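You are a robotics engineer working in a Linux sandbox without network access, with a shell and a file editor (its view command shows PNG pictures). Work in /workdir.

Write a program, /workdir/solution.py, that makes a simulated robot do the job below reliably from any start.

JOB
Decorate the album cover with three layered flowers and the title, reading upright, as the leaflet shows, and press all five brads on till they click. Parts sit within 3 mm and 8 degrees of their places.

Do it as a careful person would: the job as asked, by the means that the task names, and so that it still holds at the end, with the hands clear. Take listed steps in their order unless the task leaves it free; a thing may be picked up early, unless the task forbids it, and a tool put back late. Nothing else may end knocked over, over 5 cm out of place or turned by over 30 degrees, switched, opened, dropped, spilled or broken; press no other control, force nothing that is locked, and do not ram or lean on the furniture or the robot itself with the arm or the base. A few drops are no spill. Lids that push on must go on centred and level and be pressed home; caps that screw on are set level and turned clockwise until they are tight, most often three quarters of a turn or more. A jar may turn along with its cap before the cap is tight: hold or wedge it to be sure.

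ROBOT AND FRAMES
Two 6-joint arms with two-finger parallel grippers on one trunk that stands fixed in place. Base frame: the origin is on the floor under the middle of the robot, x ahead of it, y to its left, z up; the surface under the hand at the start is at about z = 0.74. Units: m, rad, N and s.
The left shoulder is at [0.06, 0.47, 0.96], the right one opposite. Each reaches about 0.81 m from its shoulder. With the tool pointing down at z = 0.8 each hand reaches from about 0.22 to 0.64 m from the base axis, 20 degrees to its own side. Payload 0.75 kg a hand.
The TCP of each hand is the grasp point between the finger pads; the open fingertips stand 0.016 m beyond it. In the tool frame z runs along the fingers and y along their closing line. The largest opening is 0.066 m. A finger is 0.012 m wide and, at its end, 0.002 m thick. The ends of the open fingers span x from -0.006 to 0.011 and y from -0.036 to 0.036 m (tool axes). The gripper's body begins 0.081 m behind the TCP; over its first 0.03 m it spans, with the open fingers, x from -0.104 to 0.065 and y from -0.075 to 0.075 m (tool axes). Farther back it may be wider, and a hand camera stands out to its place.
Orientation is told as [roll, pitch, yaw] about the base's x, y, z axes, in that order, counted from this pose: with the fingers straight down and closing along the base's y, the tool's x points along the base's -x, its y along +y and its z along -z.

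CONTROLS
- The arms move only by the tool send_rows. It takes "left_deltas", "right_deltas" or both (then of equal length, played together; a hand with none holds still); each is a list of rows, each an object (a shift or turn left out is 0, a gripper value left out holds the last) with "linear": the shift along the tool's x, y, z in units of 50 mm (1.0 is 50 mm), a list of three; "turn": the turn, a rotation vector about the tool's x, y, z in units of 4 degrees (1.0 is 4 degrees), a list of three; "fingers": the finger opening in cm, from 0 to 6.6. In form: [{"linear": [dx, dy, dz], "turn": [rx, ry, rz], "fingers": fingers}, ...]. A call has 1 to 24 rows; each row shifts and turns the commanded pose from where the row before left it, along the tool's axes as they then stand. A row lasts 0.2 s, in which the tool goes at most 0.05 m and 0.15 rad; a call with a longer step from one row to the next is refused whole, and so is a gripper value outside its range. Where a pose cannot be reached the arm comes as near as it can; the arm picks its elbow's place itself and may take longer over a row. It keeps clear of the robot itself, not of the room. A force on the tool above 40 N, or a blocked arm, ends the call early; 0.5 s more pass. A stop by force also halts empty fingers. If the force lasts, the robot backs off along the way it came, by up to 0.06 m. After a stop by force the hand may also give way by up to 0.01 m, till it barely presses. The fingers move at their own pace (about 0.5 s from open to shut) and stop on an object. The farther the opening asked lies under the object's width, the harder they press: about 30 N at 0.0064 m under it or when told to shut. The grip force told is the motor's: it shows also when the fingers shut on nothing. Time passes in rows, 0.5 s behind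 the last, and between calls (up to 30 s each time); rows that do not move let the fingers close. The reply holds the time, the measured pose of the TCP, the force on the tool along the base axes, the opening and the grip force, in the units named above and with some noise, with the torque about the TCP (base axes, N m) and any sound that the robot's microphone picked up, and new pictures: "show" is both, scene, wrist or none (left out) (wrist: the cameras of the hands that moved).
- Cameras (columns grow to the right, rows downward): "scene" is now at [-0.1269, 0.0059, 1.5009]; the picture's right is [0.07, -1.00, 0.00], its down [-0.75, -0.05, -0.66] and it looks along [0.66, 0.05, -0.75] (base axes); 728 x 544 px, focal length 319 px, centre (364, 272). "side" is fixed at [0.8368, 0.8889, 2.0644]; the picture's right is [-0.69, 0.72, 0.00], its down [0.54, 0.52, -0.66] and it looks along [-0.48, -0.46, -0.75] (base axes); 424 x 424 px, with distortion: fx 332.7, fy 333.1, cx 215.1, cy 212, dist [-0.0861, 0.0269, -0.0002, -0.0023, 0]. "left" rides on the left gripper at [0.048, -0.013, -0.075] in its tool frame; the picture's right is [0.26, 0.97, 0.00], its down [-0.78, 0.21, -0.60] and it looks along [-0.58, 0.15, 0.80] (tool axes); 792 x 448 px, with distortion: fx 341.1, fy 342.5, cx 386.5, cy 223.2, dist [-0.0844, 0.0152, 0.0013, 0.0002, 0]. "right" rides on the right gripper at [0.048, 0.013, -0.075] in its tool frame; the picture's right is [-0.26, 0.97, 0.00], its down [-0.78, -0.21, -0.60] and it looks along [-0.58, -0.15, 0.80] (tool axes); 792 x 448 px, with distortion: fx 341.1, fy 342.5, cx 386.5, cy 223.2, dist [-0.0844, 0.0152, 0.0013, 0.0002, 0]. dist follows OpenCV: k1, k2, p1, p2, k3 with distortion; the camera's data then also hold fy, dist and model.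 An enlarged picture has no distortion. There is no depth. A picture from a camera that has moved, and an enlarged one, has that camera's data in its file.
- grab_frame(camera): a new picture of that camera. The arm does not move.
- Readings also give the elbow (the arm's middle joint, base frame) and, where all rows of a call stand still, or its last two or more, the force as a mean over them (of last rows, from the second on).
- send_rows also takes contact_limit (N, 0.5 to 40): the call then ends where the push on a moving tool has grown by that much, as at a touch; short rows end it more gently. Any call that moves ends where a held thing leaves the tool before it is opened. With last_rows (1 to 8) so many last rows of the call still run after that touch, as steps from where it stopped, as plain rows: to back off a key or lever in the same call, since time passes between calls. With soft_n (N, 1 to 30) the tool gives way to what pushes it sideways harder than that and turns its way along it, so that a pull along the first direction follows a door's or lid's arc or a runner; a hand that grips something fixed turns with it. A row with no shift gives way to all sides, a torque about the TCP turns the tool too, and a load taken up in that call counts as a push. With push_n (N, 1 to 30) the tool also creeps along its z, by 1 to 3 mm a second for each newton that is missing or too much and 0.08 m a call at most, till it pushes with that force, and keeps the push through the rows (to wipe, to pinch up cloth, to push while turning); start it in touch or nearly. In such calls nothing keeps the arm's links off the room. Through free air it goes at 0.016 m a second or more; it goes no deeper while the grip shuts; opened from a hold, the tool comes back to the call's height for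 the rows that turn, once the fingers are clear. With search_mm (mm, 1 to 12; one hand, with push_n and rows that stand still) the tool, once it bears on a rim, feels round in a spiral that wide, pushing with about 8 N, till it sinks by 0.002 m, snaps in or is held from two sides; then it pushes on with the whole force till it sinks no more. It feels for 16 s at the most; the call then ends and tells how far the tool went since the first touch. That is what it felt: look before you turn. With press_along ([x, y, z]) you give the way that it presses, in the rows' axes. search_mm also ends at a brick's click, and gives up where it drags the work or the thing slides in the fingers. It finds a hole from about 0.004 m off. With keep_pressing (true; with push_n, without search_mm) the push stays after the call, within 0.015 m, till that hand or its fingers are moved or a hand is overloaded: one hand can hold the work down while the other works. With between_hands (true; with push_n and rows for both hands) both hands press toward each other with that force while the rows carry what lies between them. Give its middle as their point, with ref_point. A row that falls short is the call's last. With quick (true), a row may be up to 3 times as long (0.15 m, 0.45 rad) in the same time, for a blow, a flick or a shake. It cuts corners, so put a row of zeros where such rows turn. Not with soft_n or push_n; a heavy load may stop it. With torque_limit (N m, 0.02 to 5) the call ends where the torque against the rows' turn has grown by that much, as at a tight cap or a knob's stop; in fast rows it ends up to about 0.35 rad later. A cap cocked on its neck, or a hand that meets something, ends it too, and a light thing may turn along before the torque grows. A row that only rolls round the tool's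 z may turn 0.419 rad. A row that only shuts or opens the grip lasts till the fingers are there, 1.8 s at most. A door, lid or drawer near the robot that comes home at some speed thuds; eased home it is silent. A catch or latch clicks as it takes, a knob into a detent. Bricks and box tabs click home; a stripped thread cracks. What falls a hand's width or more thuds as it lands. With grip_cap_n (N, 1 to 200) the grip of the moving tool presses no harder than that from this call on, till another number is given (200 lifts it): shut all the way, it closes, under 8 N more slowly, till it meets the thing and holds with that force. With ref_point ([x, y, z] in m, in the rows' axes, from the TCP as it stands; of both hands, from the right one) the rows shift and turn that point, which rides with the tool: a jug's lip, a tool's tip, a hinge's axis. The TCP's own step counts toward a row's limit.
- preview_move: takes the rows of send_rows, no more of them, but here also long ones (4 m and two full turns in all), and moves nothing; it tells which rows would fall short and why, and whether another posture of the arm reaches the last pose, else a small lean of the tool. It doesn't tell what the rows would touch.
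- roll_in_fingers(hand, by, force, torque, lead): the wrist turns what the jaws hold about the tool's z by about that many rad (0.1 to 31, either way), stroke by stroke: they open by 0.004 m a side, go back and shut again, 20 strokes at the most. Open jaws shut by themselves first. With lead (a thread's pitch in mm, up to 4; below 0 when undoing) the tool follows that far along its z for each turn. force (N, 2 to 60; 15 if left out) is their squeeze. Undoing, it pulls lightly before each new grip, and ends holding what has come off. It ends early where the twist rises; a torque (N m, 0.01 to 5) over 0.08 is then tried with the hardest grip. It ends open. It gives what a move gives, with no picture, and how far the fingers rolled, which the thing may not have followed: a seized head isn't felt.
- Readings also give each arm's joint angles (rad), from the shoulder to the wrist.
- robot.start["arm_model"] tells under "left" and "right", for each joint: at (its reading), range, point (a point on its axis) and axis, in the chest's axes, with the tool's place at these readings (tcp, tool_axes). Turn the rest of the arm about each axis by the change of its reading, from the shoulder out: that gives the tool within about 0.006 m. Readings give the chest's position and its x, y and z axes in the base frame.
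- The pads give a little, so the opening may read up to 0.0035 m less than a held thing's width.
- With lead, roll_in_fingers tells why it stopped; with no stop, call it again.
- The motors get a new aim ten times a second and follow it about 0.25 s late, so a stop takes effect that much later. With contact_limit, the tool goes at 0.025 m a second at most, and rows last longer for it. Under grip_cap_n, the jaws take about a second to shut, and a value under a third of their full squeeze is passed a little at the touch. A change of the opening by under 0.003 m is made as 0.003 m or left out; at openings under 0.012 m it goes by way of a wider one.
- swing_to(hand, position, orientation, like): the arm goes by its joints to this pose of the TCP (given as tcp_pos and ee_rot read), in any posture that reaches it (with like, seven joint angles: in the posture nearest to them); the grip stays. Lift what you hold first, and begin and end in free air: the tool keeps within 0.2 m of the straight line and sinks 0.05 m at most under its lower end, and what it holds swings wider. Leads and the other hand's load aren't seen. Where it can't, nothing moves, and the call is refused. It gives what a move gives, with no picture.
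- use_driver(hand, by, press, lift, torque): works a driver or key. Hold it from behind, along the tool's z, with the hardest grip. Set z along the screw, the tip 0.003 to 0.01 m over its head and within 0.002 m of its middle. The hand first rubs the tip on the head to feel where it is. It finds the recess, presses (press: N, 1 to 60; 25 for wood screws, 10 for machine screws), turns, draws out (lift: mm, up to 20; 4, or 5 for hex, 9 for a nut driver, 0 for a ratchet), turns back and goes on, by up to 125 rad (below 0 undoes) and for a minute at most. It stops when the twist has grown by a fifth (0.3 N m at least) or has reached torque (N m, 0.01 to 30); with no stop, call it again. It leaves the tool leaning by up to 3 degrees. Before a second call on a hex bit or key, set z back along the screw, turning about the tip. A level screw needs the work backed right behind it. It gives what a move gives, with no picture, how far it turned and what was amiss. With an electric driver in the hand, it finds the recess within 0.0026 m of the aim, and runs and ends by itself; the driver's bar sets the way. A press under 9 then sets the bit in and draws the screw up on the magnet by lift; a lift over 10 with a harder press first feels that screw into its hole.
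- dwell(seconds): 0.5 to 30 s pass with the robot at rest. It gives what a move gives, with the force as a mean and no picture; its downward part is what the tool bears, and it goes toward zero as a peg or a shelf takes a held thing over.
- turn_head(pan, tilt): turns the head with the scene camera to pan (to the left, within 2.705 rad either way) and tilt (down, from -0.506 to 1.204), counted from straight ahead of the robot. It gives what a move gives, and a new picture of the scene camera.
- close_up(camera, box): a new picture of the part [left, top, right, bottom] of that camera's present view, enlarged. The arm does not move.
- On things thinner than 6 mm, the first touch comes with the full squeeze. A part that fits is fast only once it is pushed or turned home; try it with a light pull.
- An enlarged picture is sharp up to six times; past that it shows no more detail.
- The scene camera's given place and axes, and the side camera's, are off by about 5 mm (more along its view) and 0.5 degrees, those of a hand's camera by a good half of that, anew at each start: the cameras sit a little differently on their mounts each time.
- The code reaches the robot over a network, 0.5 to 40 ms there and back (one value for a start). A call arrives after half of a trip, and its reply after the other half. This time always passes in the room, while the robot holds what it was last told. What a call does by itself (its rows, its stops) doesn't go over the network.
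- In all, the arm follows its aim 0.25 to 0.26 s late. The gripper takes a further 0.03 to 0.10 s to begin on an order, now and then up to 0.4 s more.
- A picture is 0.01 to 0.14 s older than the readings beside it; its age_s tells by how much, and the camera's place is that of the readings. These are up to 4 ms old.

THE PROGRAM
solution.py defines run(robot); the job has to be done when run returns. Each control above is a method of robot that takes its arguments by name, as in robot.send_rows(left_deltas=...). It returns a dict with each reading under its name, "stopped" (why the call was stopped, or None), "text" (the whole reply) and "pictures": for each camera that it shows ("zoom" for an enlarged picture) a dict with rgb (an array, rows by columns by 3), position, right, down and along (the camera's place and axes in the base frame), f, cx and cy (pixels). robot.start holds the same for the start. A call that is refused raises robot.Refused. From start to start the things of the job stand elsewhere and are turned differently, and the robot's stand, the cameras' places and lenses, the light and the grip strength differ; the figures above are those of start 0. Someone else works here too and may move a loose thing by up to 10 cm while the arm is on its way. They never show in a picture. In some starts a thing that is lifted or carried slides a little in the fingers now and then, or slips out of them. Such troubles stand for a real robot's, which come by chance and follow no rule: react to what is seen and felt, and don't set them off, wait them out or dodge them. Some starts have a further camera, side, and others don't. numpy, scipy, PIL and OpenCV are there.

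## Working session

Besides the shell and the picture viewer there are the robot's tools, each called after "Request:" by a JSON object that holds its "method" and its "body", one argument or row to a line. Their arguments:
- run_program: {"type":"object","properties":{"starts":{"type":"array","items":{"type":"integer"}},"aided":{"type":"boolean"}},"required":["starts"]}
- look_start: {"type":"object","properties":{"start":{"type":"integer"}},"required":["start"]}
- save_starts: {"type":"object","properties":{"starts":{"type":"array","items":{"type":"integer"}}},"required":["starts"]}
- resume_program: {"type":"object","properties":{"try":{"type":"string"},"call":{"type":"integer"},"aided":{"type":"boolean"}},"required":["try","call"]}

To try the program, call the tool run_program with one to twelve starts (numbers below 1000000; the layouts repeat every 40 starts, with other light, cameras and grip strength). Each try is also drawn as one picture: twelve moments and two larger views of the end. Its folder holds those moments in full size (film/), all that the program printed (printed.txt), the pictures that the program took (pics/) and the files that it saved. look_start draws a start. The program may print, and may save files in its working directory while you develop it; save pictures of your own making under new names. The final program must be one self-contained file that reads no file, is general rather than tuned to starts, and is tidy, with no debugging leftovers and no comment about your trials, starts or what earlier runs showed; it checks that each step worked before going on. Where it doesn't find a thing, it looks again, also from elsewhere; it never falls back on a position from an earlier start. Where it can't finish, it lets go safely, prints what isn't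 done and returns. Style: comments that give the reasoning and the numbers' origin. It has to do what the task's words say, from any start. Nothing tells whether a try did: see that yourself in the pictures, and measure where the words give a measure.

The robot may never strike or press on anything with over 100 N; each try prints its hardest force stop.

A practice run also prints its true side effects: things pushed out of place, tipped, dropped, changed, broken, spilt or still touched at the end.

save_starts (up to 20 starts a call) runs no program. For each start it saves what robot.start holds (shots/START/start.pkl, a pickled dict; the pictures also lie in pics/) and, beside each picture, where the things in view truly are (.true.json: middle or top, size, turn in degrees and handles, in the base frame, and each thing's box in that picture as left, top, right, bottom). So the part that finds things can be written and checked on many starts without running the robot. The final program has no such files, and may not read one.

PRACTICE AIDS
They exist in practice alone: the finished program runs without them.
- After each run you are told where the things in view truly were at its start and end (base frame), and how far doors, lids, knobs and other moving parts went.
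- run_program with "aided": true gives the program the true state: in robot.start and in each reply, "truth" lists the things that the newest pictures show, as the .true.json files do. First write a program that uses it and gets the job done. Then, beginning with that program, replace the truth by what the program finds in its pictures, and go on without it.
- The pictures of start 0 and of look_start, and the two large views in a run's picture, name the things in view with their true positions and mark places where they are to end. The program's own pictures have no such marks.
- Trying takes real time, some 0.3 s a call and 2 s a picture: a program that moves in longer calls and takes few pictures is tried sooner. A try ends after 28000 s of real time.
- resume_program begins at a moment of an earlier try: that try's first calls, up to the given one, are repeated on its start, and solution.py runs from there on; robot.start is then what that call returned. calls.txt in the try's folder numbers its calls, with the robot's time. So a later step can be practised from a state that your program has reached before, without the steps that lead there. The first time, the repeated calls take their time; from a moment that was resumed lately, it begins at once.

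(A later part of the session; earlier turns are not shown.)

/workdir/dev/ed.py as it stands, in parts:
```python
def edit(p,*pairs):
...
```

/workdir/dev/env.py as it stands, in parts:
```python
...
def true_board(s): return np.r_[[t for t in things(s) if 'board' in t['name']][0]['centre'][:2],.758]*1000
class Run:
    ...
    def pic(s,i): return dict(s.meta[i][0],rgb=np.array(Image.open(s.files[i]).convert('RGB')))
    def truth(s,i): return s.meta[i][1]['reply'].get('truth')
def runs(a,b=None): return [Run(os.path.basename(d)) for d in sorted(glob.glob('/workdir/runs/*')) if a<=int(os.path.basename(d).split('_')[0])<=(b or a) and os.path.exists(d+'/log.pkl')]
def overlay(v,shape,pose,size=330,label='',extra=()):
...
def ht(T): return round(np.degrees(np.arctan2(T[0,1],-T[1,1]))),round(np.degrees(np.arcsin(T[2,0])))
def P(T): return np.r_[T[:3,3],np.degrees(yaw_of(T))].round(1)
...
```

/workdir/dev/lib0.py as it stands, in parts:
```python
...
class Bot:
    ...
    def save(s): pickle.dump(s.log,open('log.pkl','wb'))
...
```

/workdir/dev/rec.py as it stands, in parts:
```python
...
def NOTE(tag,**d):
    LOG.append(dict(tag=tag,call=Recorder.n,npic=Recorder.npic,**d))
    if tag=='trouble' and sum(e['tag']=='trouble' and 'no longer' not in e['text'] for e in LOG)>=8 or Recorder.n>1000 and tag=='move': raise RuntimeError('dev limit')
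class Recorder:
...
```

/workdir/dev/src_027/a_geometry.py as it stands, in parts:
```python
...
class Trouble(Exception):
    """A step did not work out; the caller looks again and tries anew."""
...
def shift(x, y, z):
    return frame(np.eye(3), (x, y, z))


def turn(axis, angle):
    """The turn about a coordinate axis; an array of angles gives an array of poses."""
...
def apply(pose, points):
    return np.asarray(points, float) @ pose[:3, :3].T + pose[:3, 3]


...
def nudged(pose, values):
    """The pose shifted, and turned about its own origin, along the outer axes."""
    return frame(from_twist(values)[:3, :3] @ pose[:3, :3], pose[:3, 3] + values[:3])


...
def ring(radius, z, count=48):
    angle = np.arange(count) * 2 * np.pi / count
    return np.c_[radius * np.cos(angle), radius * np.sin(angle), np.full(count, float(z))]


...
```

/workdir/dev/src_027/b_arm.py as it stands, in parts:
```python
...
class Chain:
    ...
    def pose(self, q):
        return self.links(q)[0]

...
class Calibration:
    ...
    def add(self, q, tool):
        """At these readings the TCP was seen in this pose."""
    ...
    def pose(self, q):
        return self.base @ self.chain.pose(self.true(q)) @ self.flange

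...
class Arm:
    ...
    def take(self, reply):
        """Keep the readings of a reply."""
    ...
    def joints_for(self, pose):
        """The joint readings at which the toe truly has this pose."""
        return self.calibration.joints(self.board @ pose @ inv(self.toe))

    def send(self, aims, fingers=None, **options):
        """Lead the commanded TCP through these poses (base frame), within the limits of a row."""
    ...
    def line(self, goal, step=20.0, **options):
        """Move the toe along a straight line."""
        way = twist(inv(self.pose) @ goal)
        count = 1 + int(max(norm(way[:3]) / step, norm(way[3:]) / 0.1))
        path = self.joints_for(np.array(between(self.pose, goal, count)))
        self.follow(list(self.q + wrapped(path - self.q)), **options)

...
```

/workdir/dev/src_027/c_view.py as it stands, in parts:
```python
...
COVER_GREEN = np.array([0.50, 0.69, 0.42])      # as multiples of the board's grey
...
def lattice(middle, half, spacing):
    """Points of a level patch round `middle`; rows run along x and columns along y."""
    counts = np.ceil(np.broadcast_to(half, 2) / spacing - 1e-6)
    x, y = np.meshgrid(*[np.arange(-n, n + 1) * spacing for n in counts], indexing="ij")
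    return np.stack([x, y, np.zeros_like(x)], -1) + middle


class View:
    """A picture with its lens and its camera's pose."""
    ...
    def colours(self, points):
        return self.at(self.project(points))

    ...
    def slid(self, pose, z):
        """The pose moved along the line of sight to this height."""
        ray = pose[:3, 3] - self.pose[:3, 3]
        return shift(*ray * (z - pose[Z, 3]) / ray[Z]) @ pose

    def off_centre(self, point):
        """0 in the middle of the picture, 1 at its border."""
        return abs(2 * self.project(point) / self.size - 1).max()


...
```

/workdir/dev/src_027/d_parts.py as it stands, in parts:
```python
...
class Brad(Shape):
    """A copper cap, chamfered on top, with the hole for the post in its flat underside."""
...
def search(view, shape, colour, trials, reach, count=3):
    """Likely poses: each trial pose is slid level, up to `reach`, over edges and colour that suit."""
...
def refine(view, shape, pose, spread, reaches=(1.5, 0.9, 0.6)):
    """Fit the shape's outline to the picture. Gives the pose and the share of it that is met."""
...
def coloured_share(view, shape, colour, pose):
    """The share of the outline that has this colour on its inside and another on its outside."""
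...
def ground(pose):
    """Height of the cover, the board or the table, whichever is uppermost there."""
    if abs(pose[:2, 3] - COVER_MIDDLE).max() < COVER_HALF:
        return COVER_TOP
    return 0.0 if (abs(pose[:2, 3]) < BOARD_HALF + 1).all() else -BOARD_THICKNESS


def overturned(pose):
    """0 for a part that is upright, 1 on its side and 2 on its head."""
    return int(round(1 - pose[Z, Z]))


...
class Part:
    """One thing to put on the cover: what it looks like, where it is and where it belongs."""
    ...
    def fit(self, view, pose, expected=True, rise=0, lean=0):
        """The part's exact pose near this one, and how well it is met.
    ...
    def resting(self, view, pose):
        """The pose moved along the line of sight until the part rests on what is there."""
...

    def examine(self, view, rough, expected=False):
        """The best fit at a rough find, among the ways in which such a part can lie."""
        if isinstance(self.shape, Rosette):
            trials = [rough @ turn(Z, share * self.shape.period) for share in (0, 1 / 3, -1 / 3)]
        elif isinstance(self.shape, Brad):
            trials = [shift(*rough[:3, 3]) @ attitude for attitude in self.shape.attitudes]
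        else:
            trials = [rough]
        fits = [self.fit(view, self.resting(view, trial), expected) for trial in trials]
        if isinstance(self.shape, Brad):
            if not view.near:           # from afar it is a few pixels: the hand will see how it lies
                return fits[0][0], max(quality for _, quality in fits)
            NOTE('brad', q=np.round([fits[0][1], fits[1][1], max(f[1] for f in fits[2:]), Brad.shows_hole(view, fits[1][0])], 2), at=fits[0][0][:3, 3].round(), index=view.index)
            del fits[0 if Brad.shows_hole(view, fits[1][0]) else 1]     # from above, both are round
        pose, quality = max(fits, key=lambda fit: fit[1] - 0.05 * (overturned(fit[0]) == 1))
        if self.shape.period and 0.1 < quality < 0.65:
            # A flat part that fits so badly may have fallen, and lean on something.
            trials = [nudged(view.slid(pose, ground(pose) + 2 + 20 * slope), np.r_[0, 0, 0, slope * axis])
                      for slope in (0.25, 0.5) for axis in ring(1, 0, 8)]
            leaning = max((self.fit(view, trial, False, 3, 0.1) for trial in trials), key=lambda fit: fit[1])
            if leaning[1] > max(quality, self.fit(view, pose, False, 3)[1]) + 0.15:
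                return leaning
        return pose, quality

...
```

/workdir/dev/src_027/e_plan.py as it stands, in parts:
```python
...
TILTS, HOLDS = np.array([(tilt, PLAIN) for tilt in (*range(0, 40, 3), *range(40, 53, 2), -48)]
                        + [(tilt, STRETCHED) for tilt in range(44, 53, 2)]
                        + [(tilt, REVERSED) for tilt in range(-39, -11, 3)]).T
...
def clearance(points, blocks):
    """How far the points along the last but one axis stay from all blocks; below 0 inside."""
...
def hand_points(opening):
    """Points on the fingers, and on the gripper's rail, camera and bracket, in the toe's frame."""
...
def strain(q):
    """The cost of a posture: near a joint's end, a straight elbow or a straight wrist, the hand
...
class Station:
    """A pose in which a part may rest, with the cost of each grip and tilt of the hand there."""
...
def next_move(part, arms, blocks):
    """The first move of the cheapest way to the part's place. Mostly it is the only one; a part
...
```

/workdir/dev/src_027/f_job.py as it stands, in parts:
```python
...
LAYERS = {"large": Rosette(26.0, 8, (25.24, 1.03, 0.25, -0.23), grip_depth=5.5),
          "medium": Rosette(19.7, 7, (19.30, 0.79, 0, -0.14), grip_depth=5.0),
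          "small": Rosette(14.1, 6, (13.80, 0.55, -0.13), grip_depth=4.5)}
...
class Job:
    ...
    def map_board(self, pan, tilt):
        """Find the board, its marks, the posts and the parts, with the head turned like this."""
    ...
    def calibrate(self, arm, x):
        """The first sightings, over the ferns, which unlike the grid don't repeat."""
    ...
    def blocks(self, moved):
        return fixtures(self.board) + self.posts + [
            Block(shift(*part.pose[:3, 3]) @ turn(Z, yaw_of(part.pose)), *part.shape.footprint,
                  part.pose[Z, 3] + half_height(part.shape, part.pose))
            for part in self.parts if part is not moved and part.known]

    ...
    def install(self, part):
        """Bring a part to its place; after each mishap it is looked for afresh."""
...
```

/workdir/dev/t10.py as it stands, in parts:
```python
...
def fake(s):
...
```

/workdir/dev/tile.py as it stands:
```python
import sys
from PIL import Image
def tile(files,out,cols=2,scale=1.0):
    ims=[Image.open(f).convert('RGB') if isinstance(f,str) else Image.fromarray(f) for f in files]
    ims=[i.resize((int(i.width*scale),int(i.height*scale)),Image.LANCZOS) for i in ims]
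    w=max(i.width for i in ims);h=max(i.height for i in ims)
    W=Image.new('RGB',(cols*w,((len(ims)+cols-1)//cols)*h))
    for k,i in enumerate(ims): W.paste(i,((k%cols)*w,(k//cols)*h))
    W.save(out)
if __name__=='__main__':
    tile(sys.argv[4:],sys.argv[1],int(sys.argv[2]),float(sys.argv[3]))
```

```bash
cd /workdir/dev; cat > t12.py <<'E'
from t10 import *
J=fake(27)
for p in J.parts[:-1]: p.done=True; p.pose=p.place
p=J.parts[-1]; p.pose=shift(170,-54,-11)@turn(Z,np.pi)@turn(Y,-np.pi/2); p.known=True
S=Station(p.shape,p.pose,J.arms,J.blocks(p))
for a in J.arms:
    for i,h in enumerate((180,270,0,90)):
        st=np.maximum(strain(a.joints_for(S.toes[i])),0)
        f,b=hand_points(21)
        cl=[clearance(apply(t,f),J.blocks(p)).round(1) for t in S.toes[i]]
        print(a.hand,h,[(int(t),int(hh),round(float(c),1),round(float(s),1),float(k)) for t,hh,c,s,k in zip(TILTS,HOLDS,S.costs[a][i],st,cl) if np.isfinite(s) and k>-6])
for k in range(6):
    m=next_move(p,J.arms,J.blocks(p)); print(f'{m.cost:.1f} {m.arm.hand[0]} {ht(m.take)}>{ht(m.put)}',m.take[:3,3],m.station.pose[:3,3],overturned(m.station.pose)); p.pose=m.station.pose
    if m.station.final: break
E
python t12.py; python - <<'E'
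from env import *
r=Run('027_start267')
d=[d for d in r['missing'] if d['pic']==134][0]; v=View(r.pic(134),d['cam'])
Image.fromarray(np.hstack([overlay(v,Brad(),shift(170,-54,-11)@turn(Z,np.pi)@turn(Y,-np.pi/2),448),r.pic(134)['rgb']])).save('/tmp/iv.png')
E
```

```text
left 180 []
left 270 []
left 0 []
left 90 []
right 180 []
right 270 []
right 0 []
right 90 []
inf l (180, 40, 0)>(0, -48, 0) [171.57 -54.   -13.8 ] [-10. -82.  12.] 0
```

View /tmp/iv.png

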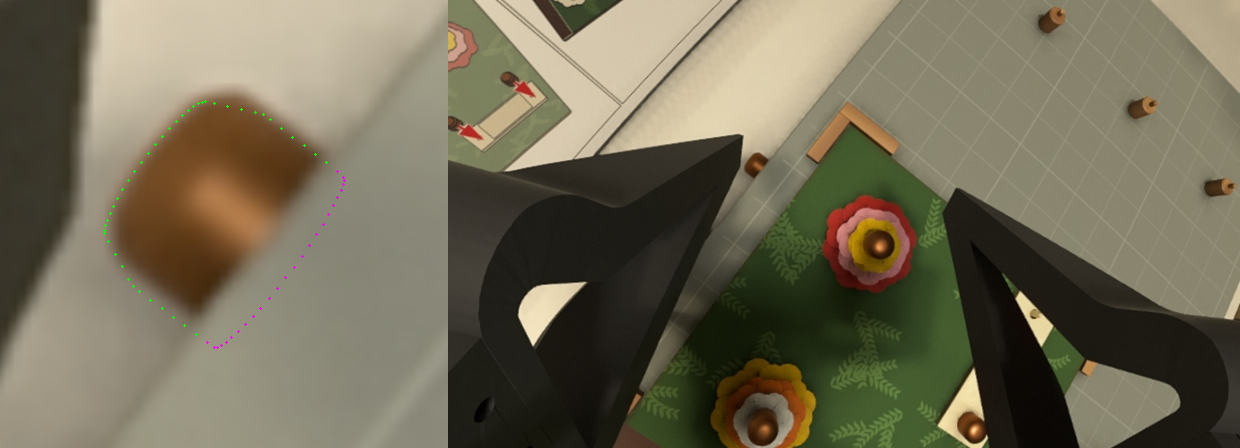

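```bash
cd /workdir/dev; cat > t13.py <<'E'
from env import *
r=Run('027_start276')
def view(r,i):
    cam=[d['cam'] for d in r['missing']+r['found'] if d['pic']==i][0]; v=View(r.pic(i),cam)
    g=[]
    for p in lattice((40,0,3),90,15).reshape(-1,3):
        if v.off_centre(p)<.9: g.append(np.percentile(v.colours(p+ring(6,0,21)),30,axis=0)/COVER_GREEN)
    g=[x for x in g if x.max()/x.min()<1.4]; g.sort(key=sum); v.grey=np.median(g[len(g)//3:],0); return v
if __name__=='__main__':
  part=Part('x',LAYERS['large'],'red',shift(95,-55,5.5),22); ims=[]
  for i in (24,33):
    v=view(r,i); d=[d for d in r['missing'] if d['pic']==i][0]; ar=d['pose']
    levels={ar[2,3]-2.5,3.0}
    for rough in search(v,part.shape,'red',[shift(*ar[:2,3],l+2.5) for l in levels],35,4):
        p0,q0=part.fit(v,part.resting(v,rough),False); p,q=part.examine(v,rough); print(i,P(rough),P(p0),round(q0,2),P(p),round(q,2),p[:3,2]); ims.append(overlay(v,part.shape,p,300))
  Image.fromarray(np.hstack(ims[:6])).save('/tmp/iv.png')
E
python t13.py; grep -l "" ../runs/*/printed.txt | xargs grep -c "left the tool" | grep -v ":0" | tr '\n' ' '
```

```text
24 [ 79.9 -41.8   5.5  -0. ] [ 79.8 -41.7   5.5   6.3] 0.3 [ 79.8 -41.7   5.5   6.3] 0.3 [0. 0. 1.]
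24 [ 93.9 -50.8  49.   -0. ] [ 89.9 -45.9   5.5   2.2] 0.07 [ 89.9 -45.9   5.5   2.2] 0.07 [0. 0. 1.]
24 [ 89.9 -68.8  49.   -0. ] [ 83.8 -71.1   5.5  -1.1] 0.0 [ 83.8 -71.1   5.5  -1.1] 0.0 [0. 0. 1.]
24 [106.9 -61.8  49.   -0. ] [108.2 -61.5   5.5   1.1] 0.0 [108.2 -61.5   5.5   1.1] 0.0 [0. 0. 1.]
33 [ 79.8 -41.9  10.8  -0. ] [ 79.6 -41.    5.5   1.6] 0.26 [ 79.2 -41.3  12.5   5.4] 0.49 [-0.29  0.2   0.93]
../runs/017_start43/printed.txt:1 ../runs/017_start61/printed.txt:1 ../runs/017_start62/printed.txt:2 ../runs/017_start68/printed.txt:3 ../runs/020_start102/printed.txt:1 ../runs/020_start50/printed.txt:1 ../runs/021_start102/printed.txt:5 ../runs/021_start68/printed.txt:1 ../runs/025_start214/printed.txt:1 ../runs/026_start256/printed.txt:1 ../runs/027_start274/printed.txt:1 ../runs/027_start276/printed.txt:1 
```

```bash
cd /workdir/dev; ls x*.py; cat x5.py | head -40; python - <<'E'
from env import *
for r in runs(16,27):
    B=true_board(r.start); out=[]
    for d in r['trouble']:
        if 'left the tool' in d['text'] or 'does not sit' in d['text'] or 'missed' in d['text']:
            name=[m['name'] for m in r['move'] if m['call']<d['call']][-1]
            nxt=[m for m in r.log if m['tag'] in('found','missing') and m['call']>d['call']]
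            if not nxt: continue
            m=nxt[0]; ts=[t for t in r.truth(m['pic']) or [] if name.split()[0] in t['name'] and 'centre' in t]
            if not ts: out.append((d['call'],name,'unseen')); continue
            t=min(ts,key=lambda t:norm((np.array(t['centre'])*1000-B-m['pose'][:3,3])[:2]))
            out.append(f"{d['call']} {'slip' if 'left' in d['text'] and 'tool' in d['text'] else 'miss' if 'missed' in d['text'] else 'sit'} {name[:8]} {m['tag']} {(np.array(t['centre'])*1000-B).round().astype(int).tolist()} t{t.get('tilt',0)}")
    if out: print(r.dir[14:],*out,sep=' | ')
E
```

```text
x1.py
x2.py
x3.py
x4.py
x5.py
x6.py
x7.py

def trial(self,arm,part,h,t,opening,force,rows,sense):
    outward=arm.outward(part.pose[:2,3]); way=sense*np.r_[-outward[1],outward[0],0]/norm(outward)
    toe=shift(*(part.pose[:3,3]+(0,0,5)-(2.5 if opening<5 else 0)*way))@attitude(h,t)
    arm.travel(at_height(toe,HOVER),fingers=40)
    self.locate(part,self.look(arm),part.pose,20); p0=part.pose
    toe=shift(*(part.pose[:3,3]+(0,0,5)-(2.5 if opening<5 else 0)*way))@attitude(h,t)
    arm.line(shift(0, 0, 7) @ toe, step=6, fingers=opening)
    arm.settle(toe, across=0.8, height=2.2, angle=0.05, above=3.5)
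    arm.sink(arm.pose[Z, 3] - toe[Z, 3] + 4)
    t0=arm.pose
    down = -5 / arm.slopes((0, 0, 0))[Z, 1]
    arm.follow([arm.q + (w, down, 0, 0, 0, 0) for w in np.linspace(0, sense*11/norm(outward), rows)],-(force-4)*arm.slopes((0,0,0))[Z]/arm.STIFFNESS)
    t1=arm.pose; f=arm.reply['right_force']
    self.lift(arm); self.locate(part,self.look(arm,fingers=40),part.pose,20)
    print('trial',(h,t,opening,force,rows,sense),'start',(t0-p0)[:3,3].round(1),'toe',((t1-t0)[:3,3]@way).round(1),'dz',(t1-t0)[2,3].round(1),'brad',((part.pose-p0)[:3,3]@way).round(1),overturned(part.pose),f)

def work(self):
    self.map_board(0,0.9)
    arm=self.arms[1]
    self.calibrate(arm,-10)
    part=Part('brad x',self.parts[-1].shape,'copper',self.parts[-1].place,12)
    if self.board[0,3]<500:
        for q in ((181,-72,-13),(181,-101,-13)):
            part.pose=shift(*q)
            if self.locate(part,self.look_from_above(arm,np.array(q[:2]),HOVER),part.pose,12): break
        for c in [(40,36,0,4,5,-1),(20,36,0,4,5,-1),(40,36,0,9,5,-1),(40,36,0,4,20,-1),(40,36,12,4,5,-1),(40,36,0,4,5,1),(40,36,7,4,5,-1),(40,36,0,2,5,1),(40,31,0,4,5,-1),(30,36,12,4,5,1),(55,36,0,4,5,-1)]:
            try: trial(self,arm,part,*c)
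            except Trouble as e: print(e); self.lift(arm)
        self.arms=[arm]; [self.install(p) for p in self.parts[13:]]
        return
    self.calibrate(self.arms[0],-10)
    for part in self.parts[10:13]:
        self.install(part)
Job.work=work
017_start43 | 344 slip small ye found [95, -56, 14] t0
017_start61 | 574 slip brad 5 missing [95, -55, 22] t0
017_start62 | 115 miss large re found [-101, -112, 2] t0 | 132 miss large re found [-98, -110, 2] t0 | 153 slip large re found [-99, -109, 2] t0 | 178 miss large re found [-97, -106, 2] t0 | 195 miss large re found [-97, -106, 2] t0 | 212 slip large re found [-96, -104, 2] t0 | 231 miss large re found [-96, -103, 2] t0
017_start68 | 186 slip medium p found [39, -46, 5] t0 | 206 slip medium p found [78, -34, 8] t13 | 644 slip brad 5 missing [172, -230, -13] t0 | 672 miss brad 5 missing [171, -231, -13] t0 | 703 miss brad 5 missing [170, -232, -13] t0
020_start102 | 336 slip large re found [-69, -279, 2] t0
020_start108 | 87 miss large re missing [-99, -155, 2] t0
020_start50 | 48 slip large ye missing [-122, 126, 2] t0
021_start102 | 341 slip small ye found [-100, -250, 14] t0 | 361 slip small ye found [-73, -236, 2] t180 | 437 miss small ye found [-91, -282, 2] t180 | 458 miss small ye found [-87, -268, 2] t180 | 476 miss small ye found [-84, -262, 2] t180 | 477 slip small ye found [-84, -262, 2] t180
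021_start68 | 283 slip small wh missing [29, -13, 5] t0
025_start214 | 101 slip large re missing [-122, 121, 2] t0
026_start256 | 239 slip medium p missing [90, 45, 10] t0
027_start255 | 189 miss medium p found [-138, 138, 2] t0
027_start274 | 190 slip medium p found [-121, 100, 2] t0
027_start276 | 94 slip large re missing [79, -41, 14] t24
027_start279 | 105 miss large re found [-112, 120, 2] t0
```

```bash
cd /workdir/dev; cat > t14.py <<'E'
from t13 import *
part=Part('x',LAYERS['large'],'red',shift(95,-55,5.5),22); ims=[]
for i in (24,32,33):
    v=view(r,i); p=nudged(shift(79,-41,14),np.r_[0,0,0,np.radians(24)*np.array([-14,-16,0])/21.3])
    for k in range(4):
        p,q=part.fit(v,p,True,3,0.1); print(i,P(p),p[:3,2],round(q,2),round(coloured_share(v,part.shape,'red',p),2))
    ims.append(overlay(v,part.shape,p,450))
Image.fromarray(np.hstack(ims[:6])).save('/tmp/iv.png')
E
python t14.py
```

```text
24 [ 78.5 -40.9  13.4   1.7] [-0.32  0.21  0.93] 0.75 1.0
24 [ 78.5 -40.9  13.4   1.8] [-0.32  0.2   0.93] 0.75 1.0
24 [ 78.5 -40.9  13.4   1.7] [-0.32  0.2   0.93] 0.75 1.0
24 [ 78.5 -40.9  13.4   1.8] [-0.32  0.2   0.93] 0.75 1.0
32 [ 79.  -40.7  12.7   1.8] [-0.3   0.21  0.93] 0.83 1.0
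32 [ 79.  -40.7  12.7   1.8] [-0.3   0.21  0.93] 0.83 1.0
32 [ 79.  -40.7  12.6   1.8] [-0.3   0.21  0.93] 0.83 1.0
32 [ 79.  -40.7  12.7   1.8] [-0.3   0.21  0.93] 0.83 1.0
33 [ 78.6 -40.9  13.6   1.3] [-0.31  0.21  0.93] 0.78 1.0
33 [ 78.6 -40.9  13.6   1.3] [-0.31  0.21  0.93] 0.78 1.0
33 [ 78.6 -40.9  13.6   1.3] [-0.31  0.21  0.93] 0.78 1.0
33 [ 78.6 -40.9  13.6   1.3] [-0.31  0.21  0.93] 0.78 1.0
```

View /tmp/iv.png

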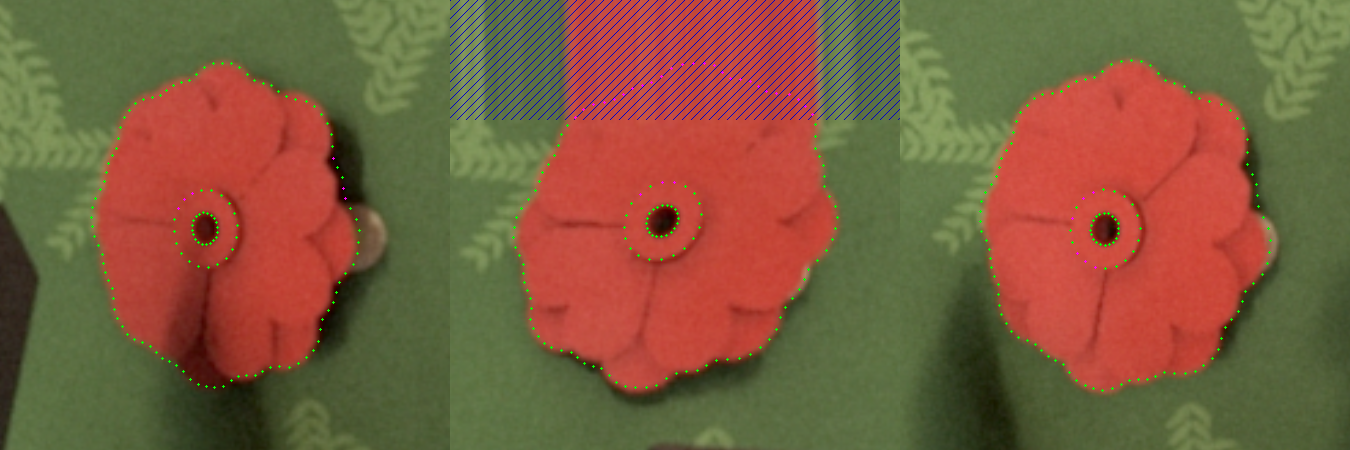

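```bash
cd /workdir/dev; cat > t14.py <<'E'
from t13 import *
part=Part('x',LAYERS['large'],'red',shift(95,-55,5.5),22); ims=[]
for i in (24,32,33):
    v=view(r,i); rough=search(v,part.shape,'red',[shift(90,-50,5.5)],35,1)[0]
    pose,q=max((part.fit(v,part.resting(v,rough@turn(Z,s*part.shape.period)),False) for s in (0,1/3,-1/3)),key=lambda f:f[1]); print(i,P(pose),round(q,2),round(part.fit(v,pose,False,3)[1],2))
    for slope in (.25,.5):
        out=[]
        for axis in ring(1,0,8):
            p=nudged(v.slid(pose, ground(pose) + 2 + 20 * slope), np.r_[0, 0, 0, slope * axis]); qs=[]
            for k in range(3): p,q=part.fit(v,p,False,3,0.1); qs.append(int(100*q))
            out.append(qs)
        print('  ',slope,out)
t=time.time(); part.fit(v,p,False,3,0.1); print(time.time()-t)
E
python t14.py
```

```text
24 [ 79.3 -42.5   5.5   3.6] 0.29 0.29
   0.25 [[33, 33, 34], [30, 34, 33], [27, 29, 32], [27, 29, 32], [28, 31, 30], [29, 29, 32], [34, 35, 36], [33, 33, 33]]
   0.5 [[20, 25, 33], [21, 22, 26], [25, 24, 27], [18, 18, 19], [27, 30, 30], [23, 25, 26], [34, 32, 32], [33, 32, 32]]
32 [ 79.6 -42.5   5.5  12.6] 0.29 0.3
   0.25 [[38, 49, 54], [30, 31, 30], [34, 39, 38], [22, 21, 21], [23, 27, 25], [24, 25, 26], [25, 30, 31], [41, 50, 53]]
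   0.5 [[36, 34, 36], [30, 29, 28], [19, 19, 19], [24, 26, 23], [20, 24, 26], [30, 31, 33], [21, 25, 33], [50, 53, 54]]
33 [ 79.  -41.9   5.5  -4.6] 0.31 0.29
   0.25 [[29, 41, 44], [34, 40, 43], [34, 43, 44], [28, 29, 43], [40, 78, 78], [79, 78, 78], [78, 78, 78], [47, 78, 78]]
   0.5 [[25, 36, 37], [40, 44, 43], [39, 41, 41], [25, 35, 42], [36, 78, 78], [77, 78, 78], [78, 78, 78], [24, 27, 26]]
0.006803989410400391
```

```bash
cd /workdir/dev; cat > t14.py <<'E'
from t13 import *
part=Part('x',LAYERS['large'],'red',shift(95,-55,5.5),22); ims=[]
for i in (24,32,33):
    v=view(r,i); rough=search(v,part.shape,'red',[shift(90,-50,5.5)],35,1)[0]
    pose,q=max((part.fit(v,part.resting(v,rough@turn(Z,s*part.shape.period)),False) for s in (0,1/3,-1/3)),key=lambda f:f[1]); print(i,P(pose),round(q,2),round(part.fit(v,pose,False,3)[1],2))
    t=time.time()
    for slope in (.25,.5):
        out=[]
        for axis in ring(1,0,8):
            p=nudged(v.slid(pose, ground(pose) + 2 + 20 * slope), np.r_[0, 0, 0, slope * axis]); qs=[]
            p=search(v,part.shape,'red',[p@turn(Z,s*part.shape.period) for s in (0,1/3,-1/3)],6,1)[0]
            for k in range(3): p,q=part.fit(v,p,False,3,0.1); qs.append(int(100*q))
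            out.append(qs)
        print('  S',slope,out,round(time.time()-t,2))
    for slope in (.25,.5):
        out=[]
        for axis in ring(1,0,8):
            p=nudged(v.slid(pose, ground(pose) + 2 + 20 * slope), np.r_[0, 0, 0, slope * axis]); qs=[]
            p,_=refine(v,part.shape,p,[2,2,3,.1,.1,.1],(3,2))
            for k in range(3): p,q=part.fit(v,p,False,3,0.1); qs.append(int(100*q))
            out.append(qs)
        print('  R',slope,out)
E
python t14.py
```

```text
24 [ 79.3 -42.5   5.5   3.6] 0.29 0.29
  S 0.25 [[33, 33, 33], [25, 30, 32], [25, 25, 24], [23, 28, 32], [27, 27, 27], [74, 74, 74], [36, 36, 37], [33, 35, 35]] 0.28
  S 0.5 [[20, 25, 33], [28, 32, 32], [22, 22, 21], [20, 20, 19], [26, 30, 30], [75, 74, 74], [32, 32, 32], [19, 25, 26]] 0.62
  R 0.25 [[32, 34, 33], [32, 33, 33], [33, 32, 33], [33, 36, 37], [35, 36, 37], [36, 36, 36], [36, 36, 38], [37, 36, 37]]
  R 0.5 [[33, 32, 33], [48, 47, 47], [22, 25, 26], [27, 28, 31], [29, 30, 30], [74, 74, 74], [32, 32, 32], [35, 35, 36]]
32 [ 79.6 -42.5   5.5  12.6] 0.29 0.3
  S 0.25 [[49, 60, 61], [30, 31, 30], [28, 30, 33], [27, 30, 26], [24, 28, 28], [43, 82, 82], [34, 49, 50], [50, 54, 59]] 0.27
  S 0.5 [[54, 55, 62], [26, 27, 38], [23, 27, 28], [14, 21, 29], [28, 27, 28], [83, 82, 82], [36, 36, 38], [53, 55, 82]] 0.53
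  R 0.25 [[52, 55, 55], [41, 40, 40], [38, 36, 37], [34, 32, 32], [30, 30, 31], [28, 28, 24], [39, 44, 44], [54, 56, 59]]
  R 0.5 [[55, 55, 56], [29, 30, 30], [29, 32, 31], [20, 23, 25], [24, 26, 27], [34, 34, 35], [27, 30, 29], [52, 54, 55]]
33 [ 79.  -41.9   5.5  -4.6] 0.31 0.29
  S 0.25 [[30, 33, 40], [37, 40, 39], [37, 40, 40], [34, 35, 35], [46, 78, 78], [78, 78, 78], [76, 78, 78], [25, 27, 26]] 0.26
  S 0.5 [[22, 25, 26], [45, 47, 47], [35, 37, 39], [31, 35, 36], [34, 37, 37], [78, 78, 78], [75, 78, 78], [22, 29, 33]] 0.53
  R 0.25 [[43, 45, 45], [45, 44, 43], [45, 44, 43], [42, 45, 44], [78, 78, 78], [78, 78, 78], [78, 78, 78], [78, 78, 78]]
  R 0.5 [[43, 41, 41], [44, 44, 43], [43, 44, 44], [44, 44, 43], [78, 78, 78], [78, 78, 78], [78, 78, 78], [26, 26, 29]]
```

```bash
cd /workdir/dev; python - <<'E'
from ed import edit
edit('d_parts.py',
(('''            # A flat part that fits so badly may have fallen''','''            if leaning[1] > max('''),
'''            leaning = self.leaning(view, pose)      # a flat part that fits so badly may have fallen
'''),
('''    def examine(self, view, rough, expected=False):
''','''    def leaning(self, view, level):
        """The best fit, near a level pose, of a part that is propped up on one side."""
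        fits = [(level, 0.0)]
        for slope, axis in itertools.product((0.25, 0.5, 0.75), ring(1, 0, 12)):
            trial = nudged(view.slid(level, ground(level) + 2 + 18 * slope), np.r_[0, 0, 0, slope * axis])
            for rough in search(view, self.shape, self.colour, trial @ turn(Z, np.array([0, -0.3, 0.3])), 6, 1):
                fits.append(self.fit(view, self.fit(view, rough, True, 3, 0.1)[0], False, 3, 0.1))
        return max(fits, key=lambda fit: fit[1])

    def examine(self, view, rough, expected=False):
'''))
E
cat > x8.py <<'E'

_thread=Job.thread
def thread(self,arm,part):
    if part.name not in self.dropped:
        self.dropped.add(part.name); a=self.rng.uniform(0,6.28); d=self.rng.uniform(4,part.shape.radius+6 if part.shape.radius<30 else 25)
        goal=shift(d*np.cos(a),d*np.sin(a),0)@arm.pose
        arm.line(goal); arm.line(shift(*self.rng.normal(0,4,2),0)@goal,step=2,fingers=arm.width+8); arm.send([arm.aim]*3,fingers=0)
        raise Trouble('dropped, no longer held')
    _thread(self,arm,part)
Job.thread=thread
def work(self):
    self.map_board(0,0.9)
    for arm in reversed(self.arms): self.calibrate(arm,-10)
    self.rng=np.random.default_rng(int(abs(self.board[0,3])*1000)); self.dropped=set()
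    for part in self.parts[:12]:
        try: self.install(part)
        except Trouble as e: print('FAILED',e)
Job.work=work
E
sed -i 's/Recorder.n>1000/Recorder.n>1200/' rec.py; cd ..; python dev/build.py x8.py rec.py
```

```text
(no output)
```

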